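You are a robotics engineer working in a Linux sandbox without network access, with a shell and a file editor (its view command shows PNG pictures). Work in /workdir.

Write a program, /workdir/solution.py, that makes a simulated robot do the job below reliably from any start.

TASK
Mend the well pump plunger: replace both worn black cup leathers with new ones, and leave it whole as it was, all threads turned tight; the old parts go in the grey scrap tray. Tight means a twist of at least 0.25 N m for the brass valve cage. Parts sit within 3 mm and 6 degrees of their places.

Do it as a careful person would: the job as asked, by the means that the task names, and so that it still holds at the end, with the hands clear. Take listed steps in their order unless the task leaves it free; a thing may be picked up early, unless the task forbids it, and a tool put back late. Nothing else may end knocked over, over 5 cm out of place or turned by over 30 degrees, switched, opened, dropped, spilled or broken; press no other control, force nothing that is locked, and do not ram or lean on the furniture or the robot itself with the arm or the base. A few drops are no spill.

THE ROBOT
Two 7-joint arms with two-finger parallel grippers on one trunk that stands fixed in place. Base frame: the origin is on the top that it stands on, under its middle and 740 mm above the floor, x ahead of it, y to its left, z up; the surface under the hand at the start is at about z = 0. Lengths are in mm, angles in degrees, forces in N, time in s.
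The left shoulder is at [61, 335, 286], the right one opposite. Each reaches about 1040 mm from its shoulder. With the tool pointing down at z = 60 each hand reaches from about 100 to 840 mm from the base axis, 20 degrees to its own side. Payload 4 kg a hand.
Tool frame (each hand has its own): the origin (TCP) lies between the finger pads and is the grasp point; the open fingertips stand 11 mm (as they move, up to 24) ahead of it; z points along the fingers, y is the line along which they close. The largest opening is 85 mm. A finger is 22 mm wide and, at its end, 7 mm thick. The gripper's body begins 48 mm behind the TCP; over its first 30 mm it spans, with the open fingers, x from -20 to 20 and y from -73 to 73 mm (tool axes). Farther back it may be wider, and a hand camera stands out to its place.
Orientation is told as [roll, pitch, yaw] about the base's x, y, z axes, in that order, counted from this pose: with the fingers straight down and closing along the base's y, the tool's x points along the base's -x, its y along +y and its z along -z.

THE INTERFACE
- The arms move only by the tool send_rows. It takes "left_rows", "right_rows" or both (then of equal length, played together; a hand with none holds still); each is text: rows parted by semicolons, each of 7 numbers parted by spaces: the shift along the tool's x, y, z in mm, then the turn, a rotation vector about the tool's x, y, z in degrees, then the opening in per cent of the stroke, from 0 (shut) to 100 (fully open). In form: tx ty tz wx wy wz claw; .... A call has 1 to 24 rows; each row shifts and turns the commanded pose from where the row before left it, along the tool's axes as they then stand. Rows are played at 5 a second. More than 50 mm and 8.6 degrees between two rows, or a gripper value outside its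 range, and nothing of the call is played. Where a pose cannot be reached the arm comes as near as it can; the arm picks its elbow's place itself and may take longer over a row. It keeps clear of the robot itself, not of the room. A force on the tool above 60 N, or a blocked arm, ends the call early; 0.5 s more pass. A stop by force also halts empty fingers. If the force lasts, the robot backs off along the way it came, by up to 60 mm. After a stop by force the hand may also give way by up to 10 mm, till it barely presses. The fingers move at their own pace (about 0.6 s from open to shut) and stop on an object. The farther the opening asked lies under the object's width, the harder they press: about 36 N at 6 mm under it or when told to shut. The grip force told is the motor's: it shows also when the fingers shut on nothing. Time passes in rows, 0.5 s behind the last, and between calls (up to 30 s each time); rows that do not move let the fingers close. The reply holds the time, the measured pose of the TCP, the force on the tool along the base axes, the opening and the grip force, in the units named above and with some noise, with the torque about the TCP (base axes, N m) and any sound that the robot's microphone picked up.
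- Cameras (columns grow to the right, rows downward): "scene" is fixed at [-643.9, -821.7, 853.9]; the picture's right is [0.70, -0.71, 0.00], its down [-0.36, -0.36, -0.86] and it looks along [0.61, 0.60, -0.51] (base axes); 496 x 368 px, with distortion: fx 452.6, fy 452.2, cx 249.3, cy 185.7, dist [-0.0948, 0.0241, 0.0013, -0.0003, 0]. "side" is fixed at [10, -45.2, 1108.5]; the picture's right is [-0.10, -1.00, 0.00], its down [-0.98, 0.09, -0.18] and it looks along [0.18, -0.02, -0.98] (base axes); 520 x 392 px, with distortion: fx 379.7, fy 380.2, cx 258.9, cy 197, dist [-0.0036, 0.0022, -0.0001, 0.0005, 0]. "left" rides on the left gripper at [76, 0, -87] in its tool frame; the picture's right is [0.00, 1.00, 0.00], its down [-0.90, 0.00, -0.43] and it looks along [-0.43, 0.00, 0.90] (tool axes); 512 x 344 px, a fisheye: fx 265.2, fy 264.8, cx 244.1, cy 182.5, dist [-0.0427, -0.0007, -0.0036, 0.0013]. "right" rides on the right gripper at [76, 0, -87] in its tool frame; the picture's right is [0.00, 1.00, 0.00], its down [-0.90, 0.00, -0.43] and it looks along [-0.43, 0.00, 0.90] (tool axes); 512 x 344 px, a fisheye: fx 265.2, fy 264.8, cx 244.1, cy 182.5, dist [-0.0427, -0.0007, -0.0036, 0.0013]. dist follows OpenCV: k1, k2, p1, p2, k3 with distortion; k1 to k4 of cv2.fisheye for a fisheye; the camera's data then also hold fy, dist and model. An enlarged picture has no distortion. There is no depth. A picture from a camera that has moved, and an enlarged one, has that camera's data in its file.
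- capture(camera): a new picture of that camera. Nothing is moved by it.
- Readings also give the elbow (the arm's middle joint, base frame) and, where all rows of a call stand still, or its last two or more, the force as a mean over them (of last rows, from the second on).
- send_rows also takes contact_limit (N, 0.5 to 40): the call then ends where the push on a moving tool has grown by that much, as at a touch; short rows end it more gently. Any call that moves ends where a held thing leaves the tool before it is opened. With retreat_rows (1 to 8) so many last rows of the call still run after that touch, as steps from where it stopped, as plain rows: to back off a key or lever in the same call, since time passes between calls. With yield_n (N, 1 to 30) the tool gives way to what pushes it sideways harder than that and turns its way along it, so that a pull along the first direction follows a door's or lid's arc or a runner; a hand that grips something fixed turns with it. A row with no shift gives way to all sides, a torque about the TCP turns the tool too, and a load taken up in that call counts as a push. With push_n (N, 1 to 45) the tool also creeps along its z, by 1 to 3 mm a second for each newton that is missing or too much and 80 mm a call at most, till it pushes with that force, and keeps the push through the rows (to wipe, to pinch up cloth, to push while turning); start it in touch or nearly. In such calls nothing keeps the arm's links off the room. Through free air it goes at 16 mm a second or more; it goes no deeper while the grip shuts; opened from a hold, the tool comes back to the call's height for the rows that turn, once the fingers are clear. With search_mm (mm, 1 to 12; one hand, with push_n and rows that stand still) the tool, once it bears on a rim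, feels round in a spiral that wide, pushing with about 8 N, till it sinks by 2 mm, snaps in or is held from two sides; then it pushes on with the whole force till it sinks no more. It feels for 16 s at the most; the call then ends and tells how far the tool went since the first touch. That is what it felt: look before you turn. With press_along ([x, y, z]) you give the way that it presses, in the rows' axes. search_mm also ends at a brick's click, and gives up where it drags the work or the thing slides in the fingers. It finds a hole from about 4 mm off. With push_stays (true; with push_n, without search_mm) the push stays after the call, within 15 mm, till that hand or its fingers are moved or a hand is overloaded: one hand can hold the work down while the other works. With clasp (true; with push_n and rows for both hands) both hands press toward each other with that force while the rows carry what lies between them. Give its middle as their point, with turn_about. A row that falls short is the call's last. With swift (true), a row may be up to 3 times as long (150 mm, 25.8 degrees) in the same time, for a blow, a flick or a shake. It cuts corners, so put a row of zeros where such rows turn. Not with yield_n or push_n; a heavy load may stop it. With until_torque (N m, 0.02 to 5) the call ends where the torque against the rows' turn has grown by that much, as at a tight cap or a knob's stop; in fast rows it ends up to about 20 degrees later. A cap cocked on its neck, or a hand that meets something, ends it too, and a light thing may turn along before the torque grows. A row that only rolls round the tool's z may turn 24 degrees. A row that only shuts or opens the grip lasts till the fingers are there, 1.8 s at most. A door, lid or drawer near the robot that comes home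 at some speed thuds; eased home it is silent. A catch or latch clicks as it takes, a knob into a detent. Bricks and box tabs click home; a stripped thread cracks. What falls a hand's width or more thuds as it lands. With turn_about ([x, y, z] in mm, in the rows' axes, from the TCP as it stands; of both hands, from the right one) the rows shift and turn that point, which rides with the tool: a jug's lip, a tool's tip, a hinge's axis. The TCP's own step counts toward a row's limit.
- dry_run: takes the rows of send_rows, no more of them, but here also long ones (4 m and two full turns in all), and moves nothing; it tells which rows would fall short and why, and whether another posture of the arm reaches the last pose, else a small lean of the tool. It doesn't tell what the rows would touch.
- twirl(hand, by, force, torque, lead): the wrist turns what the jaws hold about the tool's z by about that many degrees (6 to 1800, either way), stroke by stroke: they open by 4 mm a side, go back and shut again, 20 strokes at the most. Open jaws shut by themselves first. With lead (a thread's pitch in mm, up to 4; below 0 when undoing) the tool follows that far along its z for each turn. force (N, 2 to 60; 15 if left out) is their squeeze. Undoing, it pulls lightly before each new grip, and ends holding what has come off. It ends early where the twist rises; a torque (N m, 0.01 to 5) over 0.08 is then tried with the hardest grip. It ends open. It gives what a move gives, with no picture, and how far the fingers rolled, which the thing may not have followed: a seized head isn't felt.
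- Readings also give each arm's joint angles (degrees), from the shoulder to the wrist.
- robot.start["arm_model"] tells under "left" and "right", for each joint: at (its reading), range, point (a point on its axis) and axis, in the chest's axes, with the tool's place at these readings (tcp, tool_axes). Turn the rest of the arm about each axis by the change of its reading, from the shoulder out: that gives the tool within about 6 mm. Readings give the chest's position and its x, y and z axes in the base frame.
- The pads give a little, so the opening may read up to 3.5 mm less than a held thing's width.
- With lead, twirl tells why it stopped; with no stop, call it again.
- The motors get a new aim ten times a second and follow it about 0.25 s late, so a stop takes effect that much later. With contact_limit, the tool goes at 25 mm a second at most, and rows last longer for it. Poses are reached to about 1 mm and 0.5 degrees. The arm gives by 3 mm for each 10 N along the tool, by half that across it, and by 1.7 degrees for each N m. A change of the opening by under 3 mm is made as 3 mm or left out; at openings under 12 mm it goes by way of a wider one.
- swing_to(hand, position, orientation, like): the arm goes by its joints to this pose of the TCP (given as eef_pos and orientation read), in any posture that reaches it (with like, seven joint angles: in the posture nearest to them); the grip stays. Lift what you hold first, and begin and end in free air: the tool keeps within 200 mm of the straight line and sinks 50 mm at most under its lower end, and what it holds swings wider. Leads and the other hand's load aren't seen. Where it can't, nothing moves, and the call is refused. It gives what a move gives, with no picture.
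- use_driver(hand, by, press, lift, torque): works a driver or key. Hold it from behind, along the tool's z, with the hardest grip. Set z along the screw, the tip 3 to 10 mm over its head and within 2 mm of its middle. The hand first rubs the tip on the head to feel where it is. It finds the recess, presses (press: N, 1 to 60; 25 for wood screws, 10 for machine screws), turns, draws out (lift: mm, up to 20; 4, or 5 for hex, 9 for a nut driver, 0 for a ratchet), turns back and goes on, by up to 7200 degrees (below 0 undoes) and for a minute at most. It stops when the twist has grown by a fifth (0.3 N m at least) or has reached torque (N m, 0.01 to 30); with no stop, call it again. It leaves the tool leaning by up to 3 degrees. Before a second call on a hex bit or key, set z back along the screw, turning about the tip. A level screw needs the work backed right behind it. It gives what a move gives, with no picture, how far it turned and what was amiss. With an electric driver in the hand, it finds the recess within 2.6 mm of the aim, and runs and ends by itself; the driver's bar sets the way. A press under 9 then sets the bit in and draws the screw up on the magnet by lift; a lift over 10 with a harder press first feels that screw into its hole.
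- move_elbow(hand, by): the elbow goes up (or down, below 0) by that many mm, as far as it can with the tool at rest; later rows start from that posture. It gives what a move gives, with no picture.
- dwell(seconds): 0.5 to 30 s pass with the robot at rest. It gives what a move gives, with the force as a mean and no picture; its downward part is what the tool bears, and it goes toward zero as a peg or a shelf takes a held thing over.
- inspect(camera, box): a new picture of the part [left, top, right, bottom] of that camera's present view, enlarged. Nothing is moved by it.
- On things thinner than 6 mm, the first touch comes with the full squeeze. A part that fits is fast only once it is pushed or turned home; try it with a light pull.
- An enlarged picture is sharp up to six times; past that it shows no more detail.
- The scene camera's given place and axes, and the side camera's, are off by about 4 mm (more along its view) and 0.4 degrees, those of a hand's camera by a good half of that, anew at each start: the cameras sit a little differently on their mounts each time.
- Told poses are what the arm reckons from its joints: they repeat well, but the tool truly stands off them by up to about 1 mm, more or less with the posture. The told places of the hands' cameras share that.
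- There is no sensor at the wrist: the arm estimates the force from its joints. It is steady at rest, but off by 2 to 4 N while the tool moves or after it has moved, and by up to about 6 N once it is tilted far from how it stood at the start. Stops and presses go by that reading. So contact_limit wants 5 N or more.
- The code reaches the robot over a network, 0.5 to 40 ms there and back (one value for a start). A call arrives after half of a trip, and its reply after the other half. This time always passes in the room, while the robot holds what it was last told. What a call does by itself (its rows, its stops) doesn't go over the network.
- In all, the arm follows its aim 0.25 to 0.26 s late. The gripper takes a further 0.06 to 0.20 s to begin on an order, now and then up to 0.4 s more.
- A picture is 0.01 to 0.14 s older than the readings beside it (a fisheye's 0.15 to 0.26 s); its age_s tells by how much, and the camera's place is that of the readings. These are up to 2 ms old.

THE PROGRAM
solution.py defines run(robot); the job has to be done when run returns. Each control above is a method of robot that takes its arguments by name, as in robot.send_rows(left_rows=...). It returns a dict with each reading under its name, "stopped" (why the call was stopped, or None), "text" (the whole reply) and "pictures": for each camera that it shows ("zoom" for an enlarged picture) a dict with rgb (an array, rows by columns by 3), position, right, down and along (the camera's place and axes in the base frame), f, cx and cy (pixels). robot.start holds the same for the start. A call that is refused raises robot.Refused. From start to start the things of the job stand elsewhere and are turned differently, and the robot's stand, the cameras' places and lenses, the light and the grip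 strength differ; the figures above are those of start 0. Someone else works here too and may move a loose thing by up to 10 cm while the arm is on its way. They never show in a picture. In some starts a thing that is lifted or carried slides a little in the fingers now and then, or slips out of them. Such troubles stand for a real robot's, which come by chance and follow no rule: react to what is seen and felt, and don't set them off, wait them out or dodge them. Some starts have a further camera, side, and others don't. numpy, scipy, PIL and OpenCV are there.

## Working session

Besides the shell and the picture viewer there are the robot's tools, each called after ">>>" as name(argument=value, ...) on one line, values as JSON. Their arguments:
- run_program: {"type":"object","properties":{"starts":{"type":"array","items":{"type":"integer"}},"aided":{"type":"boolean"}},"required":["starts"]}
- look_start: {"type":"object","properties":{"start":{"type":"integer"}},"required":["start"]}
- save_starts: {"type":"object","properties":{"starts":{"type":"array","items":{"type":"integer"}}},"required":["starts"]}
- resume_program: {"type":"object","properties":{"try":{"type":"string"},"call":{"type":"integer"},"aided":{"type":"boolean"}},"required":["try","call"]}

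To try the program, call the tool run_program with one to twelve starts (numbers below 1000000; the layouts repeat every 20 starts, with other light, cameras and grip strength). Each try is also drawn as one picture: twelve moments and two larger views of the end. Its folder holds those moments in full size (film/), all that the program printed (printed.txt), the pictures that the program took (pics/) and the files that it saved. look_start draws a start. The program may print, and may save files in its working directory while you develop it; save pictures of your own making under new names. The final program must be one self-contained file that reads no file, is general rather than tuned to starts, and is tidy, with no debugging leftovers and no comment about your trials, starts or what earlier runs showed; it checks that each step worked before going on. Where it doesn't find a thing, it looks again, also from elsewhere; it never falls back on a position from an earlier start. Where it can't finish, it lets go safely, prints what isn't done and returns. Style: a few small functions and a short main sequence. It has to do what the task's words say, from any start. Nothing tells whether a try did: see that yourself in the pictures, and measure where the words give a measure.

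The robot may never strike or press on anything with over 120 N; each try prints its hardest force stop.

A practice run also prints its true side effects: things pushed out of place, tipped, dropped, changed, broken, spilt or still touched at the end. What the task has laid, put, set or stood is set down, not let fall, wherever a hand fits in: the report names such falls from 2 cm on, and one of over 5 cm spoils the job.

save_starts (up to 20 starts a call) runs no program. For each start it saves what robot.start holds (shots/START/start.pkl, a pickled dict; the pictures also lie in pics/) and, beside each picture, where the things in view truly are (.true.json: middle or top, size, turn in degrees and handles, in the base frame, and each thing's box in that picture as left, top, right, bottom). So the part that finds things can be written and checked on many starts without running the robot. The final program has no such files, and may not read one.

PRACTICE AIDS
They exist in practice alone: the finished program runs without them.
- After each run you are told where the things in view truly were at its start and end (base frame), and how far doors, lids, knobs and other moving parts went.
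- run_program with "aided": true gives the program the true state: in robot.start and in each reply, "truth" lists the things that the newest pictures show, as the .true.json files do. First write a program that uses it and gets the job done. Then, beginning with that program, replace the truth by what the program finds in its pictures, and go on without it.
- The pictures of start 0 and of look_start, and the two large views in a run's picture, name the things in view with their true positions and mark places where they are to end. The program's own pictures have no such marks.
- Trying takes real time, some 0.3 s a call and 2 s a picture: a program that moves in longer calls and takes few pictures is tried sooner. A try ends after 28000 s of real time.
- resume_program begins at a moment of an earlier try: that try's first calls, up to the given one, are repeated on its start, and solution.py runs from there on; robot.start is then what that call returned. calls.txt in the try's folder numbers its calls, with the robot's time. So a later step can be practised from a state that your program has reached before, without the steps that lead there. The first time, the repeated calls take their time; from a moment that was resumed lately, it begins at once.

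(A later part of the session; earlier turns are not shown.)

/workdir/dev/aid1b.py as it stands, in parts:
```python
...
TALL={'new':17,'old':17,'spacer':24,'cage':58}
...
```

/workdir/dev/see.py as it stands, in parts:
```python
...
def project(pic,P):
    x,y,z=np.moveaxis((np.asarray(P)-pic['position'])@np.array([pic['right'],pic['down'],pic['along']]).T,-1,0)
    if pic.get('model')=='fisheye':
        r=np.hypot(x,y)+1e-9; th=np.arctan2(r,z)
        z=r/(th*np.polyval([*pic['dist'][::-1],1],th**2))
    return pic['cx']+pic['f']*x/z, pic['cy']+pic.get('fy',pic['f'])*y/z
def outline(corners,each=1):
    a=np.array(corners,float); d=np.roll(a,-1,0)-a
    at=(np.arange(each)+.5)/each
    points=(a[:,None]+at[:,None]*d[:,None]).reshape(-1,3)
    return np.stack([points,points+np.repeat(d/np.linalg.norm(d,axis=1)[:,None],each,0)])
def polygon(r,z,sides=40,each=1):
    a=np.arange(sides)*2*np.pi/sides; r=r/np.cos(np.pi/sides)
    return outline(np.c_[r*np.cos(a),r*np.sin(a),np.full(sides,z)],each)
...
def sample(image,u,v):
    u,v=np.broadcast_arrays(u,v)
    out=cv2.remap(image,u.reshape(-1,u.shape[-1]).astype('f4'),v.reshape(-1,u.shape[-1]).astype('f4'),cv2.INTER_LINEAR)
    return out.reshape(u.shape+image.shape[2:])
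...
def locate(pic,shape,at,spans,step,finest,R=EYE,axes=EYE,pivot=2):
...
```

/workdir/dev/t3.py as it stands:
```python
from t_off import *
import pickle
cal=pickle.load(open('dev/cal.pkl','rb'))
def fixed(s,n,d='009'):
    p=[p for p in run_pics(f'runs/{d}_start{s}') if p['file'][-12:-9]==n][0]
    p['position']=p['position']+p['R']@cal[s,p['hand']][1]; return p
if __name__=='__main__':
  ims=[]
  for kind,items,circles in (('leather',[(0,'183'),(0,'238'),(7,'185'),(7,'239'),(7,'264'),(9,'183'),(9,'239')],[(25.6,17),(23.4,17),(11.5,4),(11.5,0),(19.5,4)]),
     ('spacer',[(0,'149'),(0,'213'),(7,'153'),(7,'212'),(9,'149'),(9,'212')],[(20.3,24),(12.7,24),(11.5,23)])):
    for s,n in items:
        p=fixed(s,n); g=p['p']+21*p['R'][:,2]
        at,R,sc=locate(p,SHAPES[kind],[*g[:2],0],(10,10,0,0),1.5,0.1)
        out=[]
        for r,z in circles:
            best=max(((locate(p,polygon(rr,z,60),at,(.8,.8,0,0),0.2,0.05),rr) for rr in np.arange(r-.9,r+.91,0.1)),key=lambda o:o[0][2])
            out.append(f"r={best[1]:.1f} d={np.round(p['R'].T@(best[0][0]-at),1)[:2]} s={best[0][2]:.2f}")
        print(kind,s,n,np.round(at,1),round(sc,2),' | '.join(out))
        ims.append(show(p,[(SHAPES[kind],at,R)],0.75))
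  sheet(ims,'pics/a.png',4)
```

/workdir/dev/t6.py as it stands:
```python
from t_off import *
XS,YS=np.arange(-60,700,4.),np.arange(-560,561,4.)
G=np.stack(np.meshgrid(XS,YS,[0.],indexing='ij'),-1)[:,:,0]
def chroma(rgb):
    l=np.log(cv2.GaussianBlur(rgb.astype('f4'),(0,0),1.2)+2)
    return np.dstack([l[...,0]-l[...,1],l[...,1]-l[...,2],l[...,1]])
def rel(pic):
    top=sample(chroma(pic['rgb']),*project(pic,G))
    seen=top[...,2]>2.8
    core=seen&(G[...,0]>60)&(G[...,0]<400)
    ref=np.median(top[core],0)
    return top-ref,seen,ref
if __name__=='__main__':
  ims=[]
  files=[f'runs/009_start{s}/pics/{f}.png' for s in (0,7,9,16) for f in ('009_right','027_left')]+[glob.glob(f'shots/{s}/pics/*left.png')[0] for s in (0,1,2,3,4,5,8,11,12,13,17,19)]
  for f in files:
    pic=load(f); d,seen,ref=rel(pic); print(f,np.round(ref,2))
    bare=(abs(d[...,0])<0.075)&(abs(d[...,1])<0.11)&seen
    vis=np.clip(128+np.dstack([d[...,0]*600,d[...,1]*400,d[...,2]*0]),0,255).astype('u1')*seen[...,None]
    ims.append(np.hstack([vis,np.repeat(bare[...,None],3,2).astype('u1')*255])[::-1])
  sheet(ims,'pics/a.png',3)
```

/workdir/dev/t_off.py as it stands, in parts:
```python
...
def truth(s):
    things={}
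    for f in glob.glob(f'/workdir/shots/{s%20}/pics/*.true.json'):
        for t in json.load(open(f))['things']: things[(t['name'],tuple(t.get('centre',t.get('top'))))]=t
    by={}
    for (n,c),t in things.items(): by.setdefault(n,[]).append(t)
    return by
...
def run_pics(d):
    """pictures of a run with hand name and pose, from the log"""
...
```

View /workdir/pics/a.png

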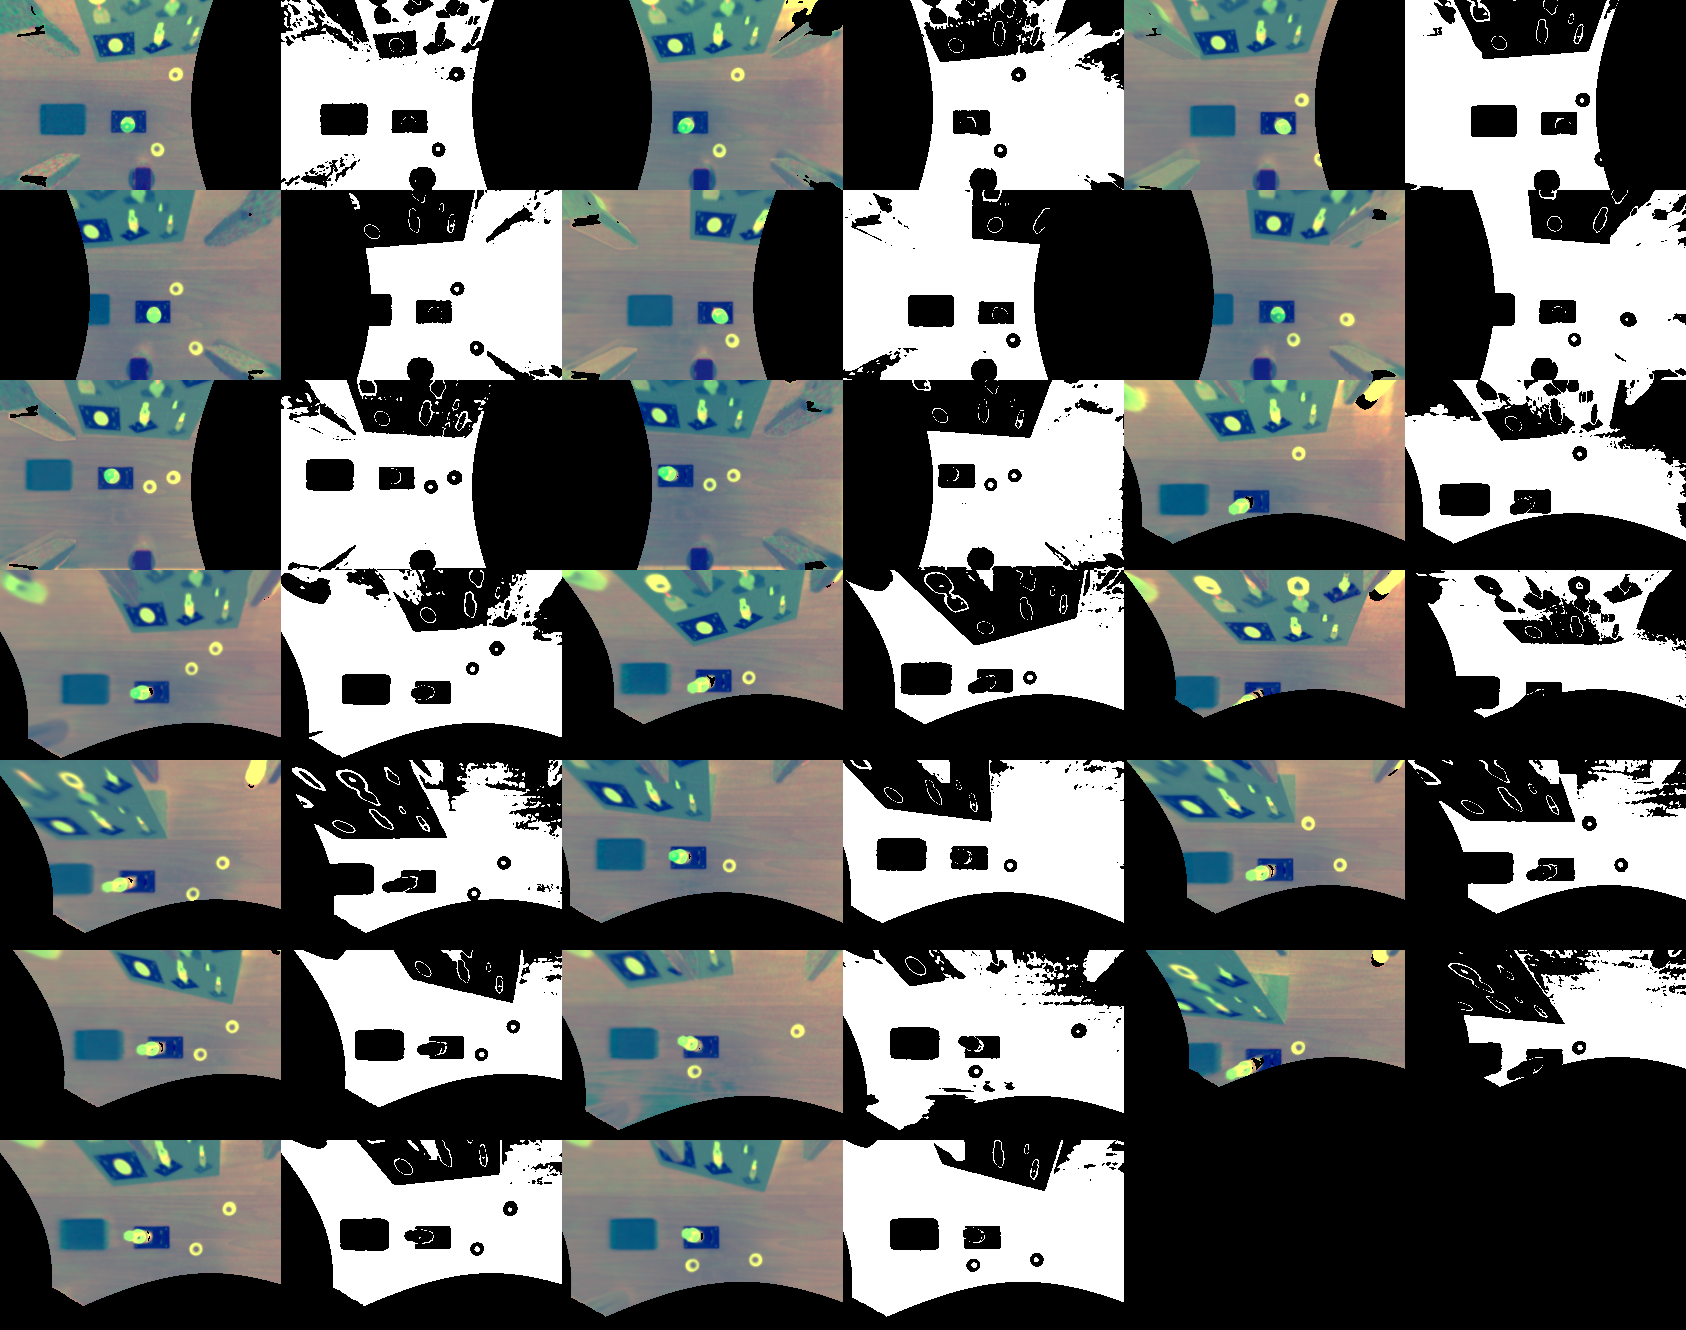

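```bash
cd /workdir && cat > dev/t7.py <<'EOF'
from t3 import *
from t6 import chroma,rel
BODY=dict(new=polygon(19,-10,24)[0],old=polygon(19,-10,24)[0],spacer=polygon(16.5,0,24)[0],cage=polygon(9,0,24)[0],tray=outline([(-45,-70,-30),(45,-70,-30),(45,70,-30),(-45,70,-30)],6)[0],
  plate=outline([(-38,-62,0),(38,-62,0),(38,62,0),(-38,62,0)],6)[0],table=polygon(40,0,24)[0])
rows=[]
for s in (0,7,9,16):
    P=run_pics(f'runs/009_start{s}'); tr=truth(s); c=np.array(tr['brass valve cage'][0]['centre'][:2])
    ref={h:rel([p for p in P if p['hand']==h][0])[2] for h in 'lr'}
    for p in P:
        p['position']=p['position']+p['R']@cal[s,p['hand']][1]
        ch=chroma(p['rgb'])-ref[p['hand']]
        cands=[('new',[*t['centre'][:2],17]) for t in tr['new tan cup leather']]+[('cage',[*c,138]),('plate',[*c,8]),('tray',[*(c+(10,-250)),34]),('old',[*c,93]),('old',[*c,65]),('spacer',[*c,76]),('new',[*c,65]),('new',[*c,93]),('old',[*(c+(10,-262)),21])]
        g=p['p']+21*p['R'][:,2]
        cands+=[(k,[*g[:2],TALL[k]]) for k in ('spacer','cage')]
        for k,at in cands:
            u,v=project(p,at+SHAPES[k][0]); H,W=p['rgb'].shape[:2]
            if np.mean((u>0)&(u<W)&(v>0)&(v<H))<0.9 or (np.array(at)-p['position'])@p['along']<50: continue
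            z='zoom' in p['file']
            a,R,sc=locate(p,SHAPES[k],at,(4,4,1.6,30 if k=='cage' else 0),1.5,0.2 if z else 0.8)
            if sc<0.42: continue
            t=sample(ch,*project(p,a+BODY[k]))
            print(s,p['file'][-13:-4],f'{k:7s}',np.round(a).astype(int),round(sc,2),np.round(np.median(t,0),2),np.round(t.std(0),2),'pic70',round(np.percentile(ch[...,2],70),2))
EOF
python3 dev/t7.py | sort -k3,3 -s
```

```text
0 009_right cage    [211 -49 138] 0.76 [-0.1   0.24  0.53] [0.   0.02 0.01] pic70 -0.05
0 /013_zoom cage    [210 -50 139] 0.54 [ 0.14  0.67 -0.29] [0.01 0.02 0.04] pic70 0.03
0 /017_zoom cage    [209 -50 140] 0.46 [ 0.32  1.13 -1.2 ] [0.03 0.09 0.07] pic70 -0.22
0 /020_zoom cage    [210 -50 139] 0.45 [ 0.17  0.72 -0.59] [0.03 0.07 0.23] pic70 -0.11
0 /027_left cage    [212 -49 140] 0.77 [-0.13  0.29  0.87] [0.   0.02 0.01] pic70 0.11
0 /030_zoom cage    [210 -50 139] 0.53 [ 0.13  0.71 -0.18] [0.01 0.01 0.08] pic70 0.26
0 /034_zoom cage    [209 -50 139] 0.53 [ 0.27  1.03 -0.84] [0.03 0.1  0.08] pic70 0.05
0 /037_zoom cage    [210 -51 140] 0.5 [ 0.12  0.76 -0.36] [0.01 0.03 0.06] pic70 -0.11
0 /105_zoom cage    [339 -90  59] 0.63 [ 0.12  0.74 -0.31] [0.01 0.02 0.04] pic70 0.05
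0 /262_left cage    [340 -90  57] 0.73 [ 0.1   0.67 -0.09] [0.01 0.01 0.1 ] pic70 0.07
0 /265_zoom cage    [339 -90  60] 0.62 [ 0.12  0.73 -0.29] [0.01 0.02 0.03] pic70 0.12
0 /344_zoom cage    [210 -50 138] 0.58 [ 0.12  0.69 -0.07] [0.01 0.01 0.07] pic70 0.23
7 009_right cage    [210  52 138] 0.8 [ 0.08  0.58 -0.  ] [0.   0.01 0.04] pic70 0.02
7 /013_zoom cage    [212  50 142] 0.5 [0.06 0.6  0.21] [0.01 0.01 0.05] pic70 -0.04
7 /017_zoom cage    [210  50 140] 0.5 [ 0.22  0.86 -0.86] [0.02 0.04 0.04] pic70 -0.39
7 /020_zoom cage    [210  51 140] 0.52 [ 0.13  0.67 -0.37] [0.02 0.01 0.09] pic70 -0.06
7 /027_left cage    [212  49 140] 0.73 [0.03 0.55 0.36] [0.01 0.01 0.03] pic70 0.07
7 /030_zoom cage    [212  50 140] 0.52 [0.06 0.62 0.18] [0.01 0.02 0.11] pic70 0.12
7 /034_zoom cage    [210  50 139] 0.48 [ 0.22  0.84 -0.69] [0.02 0.05 0.04] pic70 -0.01
7 /037_zoom cage    [210  49 140] 0.46 [ 0.14  0.76 -0.53] [0.01 0.03 0.03] pic70 -0.18
7 /110_zoom cage    [340   9  60] 0.54 [ 0.14  0.73 -0.46] [0.01 0.03 0.04] pic70 0.01
7 /289_left cage    [341   9  56] 0.56 [ 0.12  0.69 -0.51] [0.01 0.02 0.06] pic70 -0.0
7 /292_zoom cage    [340   9  60] 0.56 [ 0.14  0.74 -0.49] [0.01 0.02 0.04] pic70 0.01
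7 /372_zoom cage    [212  50 140] 0.62 [0.05 0.6  0.3 ] [0.01 0.01 0.06] pic70 0.1
9 009_right cage    [210  50 141] 0.81 [-0.    0.49  0.21] [0.03 0.04 0.05] pic70 -0.05
9 /013_zoom cage    [211  51 140] 0.53 [0.02 0.56 0.19] [0.02 0.04 0.06] pic70 -0.11
9 /017_zoom cage    [209  51 140] 0.51 [ 0.22  0.94 -1.22] [0.02 0.06 0.08] pic70 -0.39
9 /020_zoom cage    [210  52 140] 0.51 [ 0.15  0.7  -0.53] [0.01 0.02 0.13] pic70 -0.01
9 /027_left cage    [211  48 140] 0.69 [-0.14  0.18  0.58] [0.   0.05 0.01] pic70 0.12
9 /030_zoom cage    [211  49 140] 0.6 [0.02 0.56 0.47] [0.07 0.07 0.14] pic70 0.27
9 /034_zoom cage    [209  50 140] 0.5 [ 0.21  0.82 -0.84] [0.03 0.06 0.11] pic70 0.06
9 /037_zoom cage    [210  48 140] 0.49 [ 0.14  0.74 -0.5 ] [0.01 0.03 0.08] pic70 -0.01
9 /106_zoom cage    [340  10  60] 0.64 [ 0.15  0.75 -0.5 ] [0.02 0.04 0.12] pic70 0.17
16 009_right cage    [307 -98 140] 0.79 [-0.05  0.45  0.29] [0.03 0.03 0.03] pic70 -0.08
16 /013_zoom cage    [ 311 -100  141] 0.52 [0.07 0.63 0.11] [0.02 0.03 0.06] pic70 -0.02
16 /017_zoom cage    [ 308 -100  140] 0.5 [ 0.22  0.88 -1.14] [0.02 0.06 0.1 ] pic70 -0.18
16 /020_zoom cage    [310 -99 140] 0.51 [ 0.1   0.66 -0.03] [0.   0.01 0.03] pic70 0.05
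16 /027_left cage    [312 -99 140] 0.8 [-0.09  0.41  0.64] [0.03 0.03 0.03] pic70 0.18
16 /030_zoom cage    [310 -99 138] 0.51 [-0.02  0.57  0.59] [0.06 0.04 0.08] pic70 0.47
16 /034_zoom cage    [309 -99 139] 0.45 [ 0.15  0.8  -0.71] [0.02 0.07 0.13] pic70 0.11
16 /037_zoom cage    [ 309 -100  140] 0.43 [ 0.09  0.69 -0.34] [0.   0.02 0.04] pic70 0.09
16 /112_zoom cage    [199 -21  59] 0.5 [ 0.09  0.7  -0.36] [0.01 0.02 0.09] pic70 0.09
0 009_right new     [102  63  16] 0.65 [ 0.19  0.38 -0.38] [0.02 0.03 0.07] pic70 -0.05
0 009_right new     [397 136  15] 0.67 [ 0.24  0.44 -0.9 ] [0.02 0.04 0.09] pic70 -0.05
0 009_right new     [205 -53  65] 0.44 [-0.06  0.35  0.23] [0.11 0.2  0.4 ] pic70 -0.05
0 009_right new     [206 -51  93] 0.48 [-0.07  0.31  0.24] [0.1  0.19 0.31] pic70 -0.05
0 /027_left new     [102  64  16] 0.73 [ 0.16  0.36 -0.11] [0.02 0.03 0.06] pic70 0.11
0 /027_left new     [396 134  16] 0.68 [ 0.24  0.47 -0.82] [0.02 0.06 0.11] pic70 0.11
0 /110_zoom new     [210 -49  92] 0.56 [-0.01 -0.03 -1.77] [0.06 0.02 0.36] pic70 -0.11
0 /120_left new     [400 141  14] 0.48 [ 0.28  0.58 -0.87] [0.03 0.04 0.13] pic70 0.31
0 /128_left new     [398 140  15] 0.49 [ 0.27  0.61 -0.99] [0.04 0.07 0.13] pic70 0.18
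0 /153_zoom new     [210 -49  64] 0.5 [-0.04 -0.02 -1.48] [0.07 0.21 0.5 ] pic70 -0.23
0 /163_left new     [400 140  15] 0.52 [ 0.3   0.63 -1.07] [0.04 0.05 0.12] pic70 0.06
0 /170_left new     [101  65  15] 0.7 [ 0.23  0.54 -0.44] [0.03 0.04 0.13] pic70 0.28
0 /170_left new     [400 140  14] 0.54 [ 0.26  0.55 -0.8 ] [0.03 0.06 0.11] pic70 0.28
0 180_right new     [101  66  16] 0.64 [ 0.19  0.36 -0.58] [0.02 0.02 0.06] pic70 -0.12
0 /183_zoom new     [100  63  17] 0.94 [ 0.21  0.42 -0.71] [0.06 0.11 0.18] pic70 -0.35
0 /200_zoom new     [210 -50  65] 0.69 [ 0.2   0.36 -0.95] [0.12 0.28 0.35] pic70 -0.05
0 /223_zoom new     [210 -50  65] 0.56 [ 0.24  0.39 -0.79] [0.09 0.07 0.25] pic70 -0.1
0 /229_zoom new     [210 -49  65] 0.53 [ 0.37  0.5  -0.84] [0.2  0.25 0.34] pic70 -0.23
0 /235_left new     [398 134  16] 0.65 [ 0.21  0.43 -0.76] [0.02 0.03 0.11] pic70 -0.02
0 /235_left new     [210 -50  65] 0.48 [ 0.33  0.5  -0.63] [0.11 0.21 0.35] pic70 -0.02
0 /238_zoom new     [396 136  17] 0.94 [ 0.27  0.54 -1.21] [0.1  0.15 0.41] pic70 -0.26
0 /256_zoom new     [211 -50  93] 0.83 [ 0.2   0.44 -0.88] [0.06 0.1  0.25] pic70 -0.04
0 /262_left new     [210 -48  90] 0.66 [ 0.18  0.4  -0.4 ] [0.09 0.15 0.18] pic70 0.07
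0 /277_zoom new     [211 -50  93] 0.5 [ 0.19  0.43 -0.75] [0.16 0.28 0.62] pic70 -0.07
0 /344_zoom new     [211 -50  93] 0.48 [ 0.24  0.84 -0.68] [0.14 0.35 0.44] pic70 0.23
7 009_right new     [299 142  16] 0.69 [ 0.21  0.41 -0.59] [0.02 0.04 0.08] pic70 0.02
7 /027_left new     [302 140  14] 0.7 [ 0.2   0.38 -0.49] [0.01 0.04 0.08] pic70 0.07
7 /027_left new     [ 69 217  14] 0.6 [ 0.19  0.35 -0.45] [0.02 0.05 0.13] pic70 0.07
7 /027_left new     [205  53  66] 0.49 [0.05 0.54 0.05] [0.05 0.06 0.32] pic70 0.07
7 /027_left new     [207  52  90] 0.5 [0.05 0.51 0.03] [0.05 0.08 0.28] pic70 0.07
7 /115_zoom new     [211  51  92] 0.49 [-0.04 -0.02 -1.66] [0.03 0.03 0.16] pic70 -0.12
7 /125_left new     [301 141  15] 0.49 [ 0.24  0.48 -0.83] [0.03 0.04 0.15] pic70 -0.07
7 /132_left new     [301 141  15] 0.57 [ 0.22  0.48 -0.68] [0.02 0.04 0.12] pic70 0.04
7 /158_zoom new     [211  51  64] 0.43 [-0.03 -0.04 -1.55] [0.06 0.17 0.55] pic70 -0.24
7 /168_left new     [303 145  14] 0.58 [ 0.23  0.48 -0.59] [0.03 0.05 0.12] pic70 0.06
7 /175_left new     [301 142  14] 0.62 [ 0.23  0.48 -0.69] [0.02 0.04 0.11] pic70 0.03
7 /182_left new     [301 142  16] 0.68 [ 0.19  0.36 -0.6 ] [0.02 0.03 0.1 ] pic70 -0.08
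7 /182_left new     [ 68 218  14] 0.66 [ 0.23  0.42 -0.86] [0.05 0.07 0.27] pic70 -0.08
7 /185_zoom new     [300 141  17] 0.91 [ 0.23  0.37 -0.61] [0.04 0.07 0.21] pic70 0.03
7 /202_zoom new     [211  49  66] 0.7 [ 0.18  0.36 -0.96] [0.11 0.19 0.26] pic70 -0.25
7 /209_left new     [ 68 218  14] 0.55 [ 0.25  0.46 -0.83] [0.04 0.04 0.21] pic70 0.02
7 /209_left new     [209  49  62] 0.54 [ 0.21  0.42 -0.71] [0.05 0.23 0.18] pic70 0.02
7 /224_zoom new     [211  49  65] 0.54 [ 0.21  0.37 -0.82] [0.09 0.07 0.17] pic70 -0.03
7 /236_left new     [ 68 219  14] 0.58 [ 0.21  0.47 -0.77] [0.03 0.04 0.17] pic70 -0.29
7 /239_zoom new     [ 68 218  17] 0.85 [ 0.27  0.57 -0.8 ] [0.05 0.09 0.27] pic70 -0.16
7 /281_zoom new     [210  48  68] 0.53 [ 0.22  0.35 -1.13] [0.03 0.08 0.23] pic70 -0.36
7 /281_zoom new     [211  50  93] 0.89 [ 0.24  0.36 -1.07] [0.05 0.13 0.32] pic70 -0.36
7 /289_left new     [211  50  90] 0.56 [ 0.19  0.41 -0.69] [0.11 0.18 0.19] pic70 -0.0
7 /304_zoom new     [211  49  94] 0.44 [ 0.17  0.38 -0.87] [0.04 0.21 0.26] pic70 -0.04
9 009_right new     [100 115  16] 0.74 [ 0.2   0.38 -0.52] [0.02 0.03 0.09] pic70 -0.05
9 009_right new     [206  54  93] 0.43 [0.02 0.51 0.06] [0.07 0.08 0.27] pic70 -0.05
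9 /027_left new     [105 111  17] 0.74 [ 0.16  0.32 -0.24] [0.02 0.05 0.05] pic70 0.12
9 /027_left new     [181 322  14] 0.6 [ 0.22  0.41 -0.67] [0.02 0.07 0.1 ] pic70 0.12
9 /027_left new     [206  52  65] 0.49 [-0.08  0.29  0.43] [0.09 0.18 0.34] pic70 0.12
9 /027_left new     [207  50  92] 0.48 [-0.11  0.29  0.39] [0.09 0.18 0.27] pic70 0.12
9 /110_zoom new     [210  50  91] 0.59 [-0.04 -0.02 -1.53] [0.02 0.02 0.2 ] pic70 0.01
9 /128_left new     [101 114  14] 0.64 [ 0.25  0.49 -0.55] [0.03 0.02 0.17] pic70 0.22
9 /153_zoom new     [210  50  63] 0.54 [-0.04 -0.03 -1.32] [0.06 0.19 0.49] pic70 -0.21
9 /163_left new     [100 114  14] 0.67 [ 0.26  0.53 -0.58] [0.03 0.03 0.16] pic70 0.17
9 /171_left new     [101 113  14] 0.68 [ 0.24  0.5  -0.59] [0.04 0.03 0.19] pic70 0.08
9 180_right new     [100 116  14] 0.71 [ 0.19  0.35 -0.63] [0.02 0.01 0.07] pic70 -0.21
9 180_right new     [180 325  14] 0.68 [ 0.25  0.51 -0.9 ] [0.02 0.04 0.1 ] pic70 -0.21
9 /183_zoom new     [101 116  17] 1.07 [ 0.25  0.46 -0.96] [0.02 0.04 0.12] pic70 -0.21
9 /200_zoom new     [211  52  66] 0.81 [ 0.2   0.33 -1.03] [0.1  0.22 0.23] pic70 -0.23
9 /209_left new     [210  49  62] 0.5 [ 0.15  0.31 -0.37] [0.06 0.16 0.18] pic70 0.13
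9 /224_zoom new     [211  50  65] 0.53 [ 0.22  0.37 -0.7 ] [0.1  0.1  0.29] pic70 -0.1
9 /229_zoom new     [211  50  65] 0.52 [ 0.35  0.46 -0.89] [0.2  0.23 0.3 ] pic70 -0.16
9 /236_left new     [181 324  14] 0.65 [ 0.21  0.41 -0.62] [0.02 0.03 0.12] pic70 -0.43
9 /239_zoom new     [181 324  17] 0.93 [ 0.3   0.56 -0.97] [0.07 0.12 0.23] pic70 -0.37
16 009_right new     [272  36  14] 0.74 [ 0.22  0.41 -0.57] [0.01 0.01 0.03] pic70 -0.08
16 009_right new     [309 128  14] 0.68 [ 0.23  0.44 -0.72] [0.02 0.04 0.08] pic70 -0.08
16 009_right new     [ 312 -104   65] 0.45 [ 0.07  0.54 -0.1 ] [0.09 0.1  0.36] pic70 -0.08
16 /027_left new     [278  33  14] 0.81 [ 0.16  0.35 -0.11] [0.01 0.01 0.04] pic70 0.18
16 /027_left new     [314 124  18] 0.72 [ 0.18  0.38 -0.28] [0.02 0.03 0.05] pic70 0.18
16 /106_zoom new     [274  34  18] 0.43 [ 0.11  0.13 -0.61] [0.1  0.25 0.4 ] pic70 0.02
16 /117_zoom new     [310 -98  92] 0.57 [-0.04 -0.03 -1.6 ] [0.03 0.03 0.25] pic70 -0.0
0 009_right old     [206 -51  93] 0.48 [-0.07  0.31  0.24] [0.1  0.19 0.31] pic70 -0.05
0 009_right old     [205 -53  65] 0.44 [-0.06  0.35  0.23] [0.11 0.2  0.4 ] pic70 -0.05
0 /110_zoom old     [210 -49  92] 0.56 [-0.01 -0.03 -1.77] [0.06 0.02 0.36] pic70 -0.11
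0 /128_left old     [ 218 -314   21] 0.77 [-0.05 -0.01 -1.23] [0.01 0.02 0.08] pic70 0.18
0 /153_zoom old     [210 -49  64] 0.5 [-0.04 -0.02 -1.48] [0.07 0.21 0.5 ] pic70 -0.23
0 /163_left old     [ 217 -312   22] 0.69 [-0.06 -0.02 -1.21] [0.02 0.02 0.09] pic70 0.06
0 /170_left old     [ 219 -310   18] 0.73 [-0.06 -0.02 -0.93] [0.01 0.02 0.07] pic70 0.28
0 /195_zoom old     [ 221 -314   18] 0.64 [-0.04 -0.   -1.95] [0.04 0.04 0.42] pic70 -0.21
0 /200_zoom old     [210 -50  65] 0.69 [ 0.2   0.36 -0.95] [0.12 0.28 0.35] pic70 -0.05
0 /210_left old     [ 219 -309   20] 0.73 [-0.06 -0.02 -0.95] [0.01 0.02 0.12] pic70 0.15
0 /223_zoom old     [210 -50  65] 0.56 [ 0.24  0.39 -0.79] [0.09 0.07 0.25] pic70 -0.1
0 /229_zoom old     [210 -49  65] 0.53 [ 0.37  0.5  -0.84] [0.2  0.25 0.34] pic70 -0.23
0 /235_left old     [210 -50  65] 0.48 [ 0.33  0.5  -0.63] [0.11 0.21 0.35] pic70 -0.02
0 /256_zoom old     [211 -50  93] 0.83 [ 0.2   0.44 -0.88] [0.06 0.1  0.25] pic70 -0.04
0 /262_left old     [210 -48  90] 0.66 [ 0.18  0.4  -0.4 ] [0.09 0.15 0.18] pic70 0.07
0 /277_zoom old     [211 -50  93] 0.5 [ 0.19  0.43 -0.75] [0.16 0.28 0.62] pic70 -0.07
0 /344_zoom old     [211 -50  93] 0.48 [ 0.24  0.84 -0.68] [0.14 0.35 0.44] pic70 0.23
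7 /027_left old     [207  52  90] 0.5 [0.05 0.51 0.03] [0.05 0.08 0.28] pic70 0.07
7 /027_left old     [205  53  66] 0.49 [0.05 0.54 0.05] [0.05 0.06 0.32] pic70 0.07
7 /115_zoom old     [211  51  92] 0.49 [-0.04 -0.02 -1.66] [0.03 0.03 0.16] pic70 -0.12
7 /132_left old     [ 219 -208   21] 0.65 [-0.05 -0.02 -1.32] [0.03 0.03 0.12] pic70 0.04
7 /158_zoom old     [211  51  64] 0.43 [-0.03 -0.04 -1.55] [0.06 0.17 0.55] pic70 -0.24
7 /168_left old     [ 220 -208   20] 0.64 [-0.05 -0.03 -1.16] [0.03 0.03 0.12] pic70 0.06
7 /175_left old     [ 222 -207   18] 0.53 [-0.05 -0.02 -1.27] [0.03 0.03 0.17] pic70 0.03
7 /182_left old     [ 221 -207   18] 0.5 [-0.03 -0.01 -1.63] [0.02 0.03 0.22] pic70 -0.08
7 /202_zoom old     [211  49  66] 0.7 [ 0.18  0.36 -0.96] [0.11 0.19 0.26] pic70 -0.25
7 /209_left old     [209  49  62] 0.54 [ 0.21  0.42 -0.71] [0.05 0.23 0.18] pic70 0.02
7 /224_zoom old     [211  49  65] 0.54 [ 0.21  0.37 -0.82] [0.09 0.07 0.17] pic70 -0.03
7 /281_zoom old     [211  50  93] 0.89 [ 0.24  0.36 -1.07] [0.05 0.13 0.32] pic70 -0.36
7 /281_zoom old     [210  48  68] 0.53 [ 0.22  0.35 -1.13] [0.03 0.08 0.23] pic70 -0.36
7 /289_left old     [211  50  90] 0.56 [ 0.19  0.41 -0.69] [0.11 0.18 0.19] pic70 -0.0
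7 /304_zoom old     [211  49  94] 0.44 [ 0.17  0.38 -0.87] [0.04 0.21 0.26] pic70 -0.04
9 009_right old     [206  54  93] 0.43 [0.02 0.51 0.06] [0.07 0.08 0.27] pic70 -0.05
9 /027_left old     [207  50  92] 0.48 [-0.11  0.29  0.39] [0.09 0.18 0.27] pic70 0.12
9 /027_left old     [206  52  65] 0.49 [-0.08  0.29  0.43] [0.09 0.18 0.34] pic70 0.12
9 /110_zoom old     [210  50  91] 0.59 [-0.04 -0.02 -1.53] [0.02 0.02 0.2 ] pic70 0.01
9 /128_left old     [ 217 -208   22] 0.76 [-0.04 -0.02 -1.14] [0.01 0.02 0.06] pic70 0.22
9 /153_zoom old     [210  50  63] 0.54 [-0.04 -0.03 -1.32] [0.06 0.19 0.49] pic70 -0.21
9 /163_left old     [ 218 -208   20] 0.72 [-0.04 -0.02 -1.  ] [0.01 0.02 0.08] pic70 0.17
9 /171_left old     [ 219 -207   18] 0.56 [-0.03 -0.02 -1.16] [0.02 0.01 0.08] pic70 0.08
9 180_right old     [ 220 -207   18] 0.65 [-0.02 -0.   -1.47] [0.01 0.01 0.2 ] pic70 -0.21
9 /194_zoom old     [ 220 -207   18] 0.57 [-0.01  0.01 -1.5 ] [0.02 0.02 0.41] pic70 -0.24
9 /200_zoom old     [211  52  66] 0.81 [ 0.2   0.33 -1.03] [0.1  0.22 0.23] pic70 -0.23
9 /209_left old     [210  49  62] 0.5 [ 0.15  0.31 -0.37] [0.06 0.16 0.18] pic70 0.13
9 /224_zoom old     [211  50  65] 0.53 [ 0.22  0.37 -0.7 ] [0.1  0.1  0.29] pic70 -0.1
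9 /229_zoom old     [211  50  65] 0.52 [ 0.35  0.46 -0.89] [0.2  0.23 0.3 ] pic70 -0.16
16 009_right old     [ 312 -104   65] 0.45 [ 0.07  0.54 -0.1 ] [0.09 0.1  0.36] pic70 -0.08
16 /117_zoom old     [310 -98  92] 0.57 [-0.04 -0.03 -1.6 ] [0.03 0.03 0.25] pic70 -0.0
0 009_right plate   [212 -49  10] 1.04 [-0.2  -0.19 -0.4 ] [0.04 0.1  0.21] pic70 -0.05
0 /027_left plate   [211 -50   6] 1.01 [-0.22 -0.2  -0.07] [0.04 0.13 0.23] pic70 0.11
0 /120_left plate   [210 -48   7] 0.85 [-0.28 -0.26 -0.62] [0.21 0.2  0.39] pic70 0.31
0 /128_left plate   [210 -48   6] 0.86 [-0.29 -0.26 -0.73] [0.29 0.32 0.36] pic70 0.18
0 /163_left plate   [210 -48   6] 0.87 [-0.28 -0.26 -0.7 ] [0.18 0.38 0.18] pic70 0.06
0 /170_left plate   [210 -48   6] 0.87 [-0.28 -0.26 -0.43] [0.16 0.3  0.15] pic70 0.28
0 180_right plate   [209 -46  10] 0.85 [-0.26 -0.25 -0.77] [0.17 0.31 0.13] pic70 -0.12
0 /210_left plate   [208 -52  10] 0.81 [-0.28 -0.26 -0.67] [0.23 0.47 0.22] pic70 0.15
0 /262_left plate   [212 -51   8] 0.82 [-0.26 -0.23 -0.37] [0.22 0.4  0.22] pic70 0.07
7 009_right plate   [209  53   6] 0.99 [-0.23 -0.22 -0.61] [0.08 0.2  0.23] pic70 0.02
7 /027_left plate   [212  49   5] 0.91 [-0.23 -0.22 -0.47] [0.06 0.16 0.24] pic70 0.07
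7 /125_left plate   [211  52   6] 0.75 [-0.27 -0.27 -0.89] [0.19 0.17 0.29] pic70 -0.07
7 /132_left plate   [211  53   5] 0.78 [-0.27 -0.26 -0.78] [0.26 0.29 0.27] pic70 0.04
7 /168_left plate   [211  52   6] 0.79 [-0.28 -0.26 -0.7 ] [0.18 0.36 0.15] pic70 0.06
7 /175_left plate   [210  47   8] 0.8 [-0.28 -0.27 -0.73] [0.17 0.28 0.12] pic70 0.03
7 /182_left plate   [212  52   8] 0.78 [-0.24 -0.23 -0.49] [0.07 0.08 0.28] pic70 -0.08
7 /209_left plate   [213  50   6] 0.73 [-0.23 -0.22 -0.59] [0.17 0.42 0.21] pic70 0.02
7 /275_zoom plate   [211  51   6] 0.92 [-0.15 -0.09 -0.81] [0.25 0.39 0.32] pic70 -0.15
7 /289_left plate   [213  48  10] 0.72 [-0.25 -0.24 -0.77] [0.21 0.39 0.2 ] pic70 -0.0
9 009_right plate   [209  50  10] 1.03 [-0.2  -0.2  -0.55] [0.05 0.17 0.24] pic70 -0.05
9 /027_left plate   [211  48   6] 0.96 [-0.21 -0.2  -0.23] [0.03 0.09 0.22] pic70 0.12
9 /120_left plate   [208  50   6] 0.81 [-0.28 -0.28 -0.67] [0.21 0.19 0.34] pic70 0.14
9 /128_left plate   [209  52   5] 0.81 [-0.28 -0.27 -0.58] [0.26 0.28 0.29] pic70 0.22
9 /163_left plate   [208  51   6] 0.83 [-0.27 -0.28 -0.57] [0.18 0.35 0.12] pic70 0.17
9 /171_left plate   [208  46   8] 0.85 [-0.27 -0.27 -0.65] [0.16 0.28 0.1 ] pic70 0.08
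9 180_right plate   [207  52   8] 0.85 [-0.25 -0.25 -0.84] [0.14 0.25 0.26] pic70 -0.21
9 /209_left plate   [212  48   6] 0.85 [-0.22 -0.21 -0.26] [0.17 0.33 0.19] pic70 0.13
16 009_right plate   [307 -98   6] 1.07 [-0.19 -0.19 -0.58] [0.03 0.04 0.17] pic70 -0.08
16 /027_left plate   [313 -99  10] 0.99 [-0.22 -0.21 -0.11] [0.05 0.16 0.24] pic70 0.18
0 /120_left spacer  [209 -52  77] 0.52 [ 0.27  0.38 -0.33] [0.06 0.18 0.2 ] pic70 0.31
0 /128_left spacer  [209 -50  76] 0.61 [ 0.27  0.41 -0.41] [0.07 0.11 0.2 ] pic70 0.18
0 /131_zoom spacer  [210 -50  76] 0.64 [ 0.34  0.45 -0.55] [0.17 0.19 0.18] pic70 -0.22
0 /149_zoom spacer  [  99 -135   24] 0.93 [ 0.34  0.44 -0.52] [0.02 0.04 0.17] pic70 0.07
0 /170_left spacer  [ 215 -249   21] 0.47 [-0.06 -0.02 -1.04] [0.01 0.01 0.06] pic70 0.28
0 /210_left spacer  [  99 -136   27] 0.81 [ 0.31  0.39 -0.25] [0.01 0.01 0.1 ] pic70 0.15
0 /213_zoom spacer  [  99 -135   24] 0.94 [ 0.35  0.46 -0.58] [0.02 0.04 0.16] pic70 0.05
0 /229_zoom spacer  [210 -50  76] 0.64 [ 0.34  0.46 -0.56] [0.17 0.2  0.18] pic70 -0.23
0 /235_left spacer  [212 -49  77] 0.62 [ 0.32  0.39 -0.27] [0.15 0.14 0.15] pic70 -0.02
0 /235_left spacer  [398 130  21] 0.43 [ 0.2   0.42 -0.73] [0.02 0.02 0.1 ] pic70 -0.02
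0 /262_left spacer  [208 -48  78] 0.52 [ 0.15  0.37 -0.29] [0.08 0.14 0.15] pic70 0.07
7 /125_left spacer  [210  48  77] 0.46 [ 0.29  0.46 -0.59] [0.08 0.13 0.2 ] pic70 -0.07
7 /132_left spacer  [210  47  78] 0.53 [ 0.29  0.45 -0.45] [0.09 0.08 0.21] pic70 0.04
7 /136_zoom spacer  [210  50  77] 0.56 [ 0.35  0.44 -0.65] [0.16 0.18 0.11] pic70 -0.25
7 /153_zoom spacer  [400 100  24] 0.77 [ 0.34  0.42 -0.61] [0.01 0.02 0.06] pic70 -0.08
7 /209_left spacer  [401 100  24] 0.75 [ 0.33  0.38 -0.51] [0.01 0.02 0.08] pic70 0.02
7 /212_zoom spacer  [400 100  25] 0.75 [ 0.34  0.44 -0.67] [0.01 0.02 0.06] pic70 -0.12
7 /229_zoom spacer  [211  50  77] 0.56 [ 0.35  0.44 -0.59] [0.16 0.17 0.12] pic70 -0.11
7 260_right spacer  [ 82 209  21] 0.49 [ 0.2   0.38 -0.7 ] [0.01 0.02 0.1 ] pic70 -0.23
7 /281_zoom spacer  [211  50  78] 0.48 [ 0.21  0.34 -1.08] [0.02 0.03 0.13] pic70 -0.36
9 /120_left spacer  [209  49  74] 0.53 [ 0.31  0.43 -0.55] [0.08 0.12 0.17] pic70 0.14
9 /128_left spacer  [209  49  74] 0.56 [ 0.3   0.41 -0.46] [0.09 0.07 0.18] pic70 0.22
9 /128_left spacer  [ 215 -207   21] 0.46 [-0.04 -0.02 -1.08] [0.01 0.01 0.04] pic70 0.22
9 /131_zoom spacer  [210  49  77] 0.6 [ 0.32  0.41 -0.51] [0.16 0.17 0.23] pic70 -0.03
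9 /149_zoom spacer  [326 128  24] 0.9 [ 0.33  0.42 -0.5 ] [0.02 0.03 0.22] pic70 0.1
9 /171_left spacer  [ 215 -152   21] 0.5 [-0.04 -0.02 -1.24] [0.01 0.01 0.05] pic70 0.08
9 180_right spacer  [ 98 120  21] 0.52 [ 0.19  0.34 -0.58] [0.02 0.01 0.08] pic70 -0.21
9 /209_left spacer  [327 128  24] 0.82 [ 0.29  0.37 -0.22] [0.02 0.01 0.14] pic70 0.13
9 /212_zoom spacer  [326 128  25] 0.91 [ 0.33  0.41 -0.47] [0.02 0.02 0.17] pic70 0.18
9 /229_zoom spacer  [210  49  77] 0.57 [ 0.33  0.41 -0.65] [0.16 0.18 0.23] pic70 -0.16
16 009_right spacer  [ 312 -105   78] 0.42 [ 0.05  0.55 -0.  ] [0.1  0.14 0.36] pic70 -0.08
0 009_right tray    [ 222 -299   31] 0.84 [-0.19 -0.09 -0.27] [0.01 0.01 0.07] pic70 -0.05
0 /120_left tray    [ 221 -300   31] 0.58 [-0.21 -0.1  -0.31] [0.1  0.07 0.37] pic70 0.31
0 /128_left tray    [ 221 -300   31] 0.71 [-0.21 -0.1  -0.4 ] [0.01 0.01 0.1 ] pic70 0.18
0 /163_left tray    [ 218 -300   32] 0.6 [-0.21 -0.1  -0.41] [0.1  0.08 0.37] pic70 0.06
0 /170_left tray    [ 219 -297   31] 0.7 [-0.21 -0.1  -0.18] [0.05 0.03 0.39] pic70 0.28
0 /210_left tray    [ 222 -298   31] 0.72 [-0.22 -0.1  -0.2 ] [0.04 0.02 0.4 ] pic70 0.15
7 009_right tray    [ 220 -197   31] 0.77 [-0.19 -0.1  -0.46] [0.01 0.01 0.13] pic70 0.02
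7 /125_left tray    [ 223 -201   31] 0.59 [-0.21 -0.1  -0.74] [0.08 0.04 0.22] pic70 -0.07
7 /132_left tray    [ 222 -200   31] 0.76 [-0.2  -0.11 -0.6 ] [0.01 0.01 0.12] pic70 0.04
7 /168_left tray    [ 222 -201   31] 0.6 [-0.2  -0.1  -0.55] [0.08 0.05 0.23] pic70 0.06
7 /175_left tray    [ 223 -197   31] 0.71 [-0.21 -0.11 -0.61] [0.01 0.01 0.13] pic70 0.03
7 /182_left tray    [ 222 -200   31] 0.75 [-0.19 -0.11 -0.61] [0.03 0.04 0.15] pic70 -0.08
9 009_right tray    [ 218 -199   31] 0.76 [-0.18 -0.09 -0.33] [0.   0.   0.09] pic70 -0.05
9 /120_left tray    [ 222 -202   31] 0.6 [-0.2  -0.1  -0.42] [0.09 0.06 0.35] pic70 0.14
9 /128_left tray    [ 218 -202   31] 0.75 [-0.2 -0.1 -0.3] [0.   0.   0.11] pic70 0.22
9 /163_left tray    [ 222 -202   31] 0.63 [-0.2  -0.1  -0.33] [0.1  0.06 0.39] pic70 0.17
9 /171_left tray    [ 219 -198   31] 0.73 [-0.2  -0.1  -0.45] [0.04 0.02 0.36] pic70 0.08
16 009_right tray    [ 317 -349   31] 0.9 [-0.17 -0.08 -0.28] [0.01 0.01 0.14] pic70 -0.08
```

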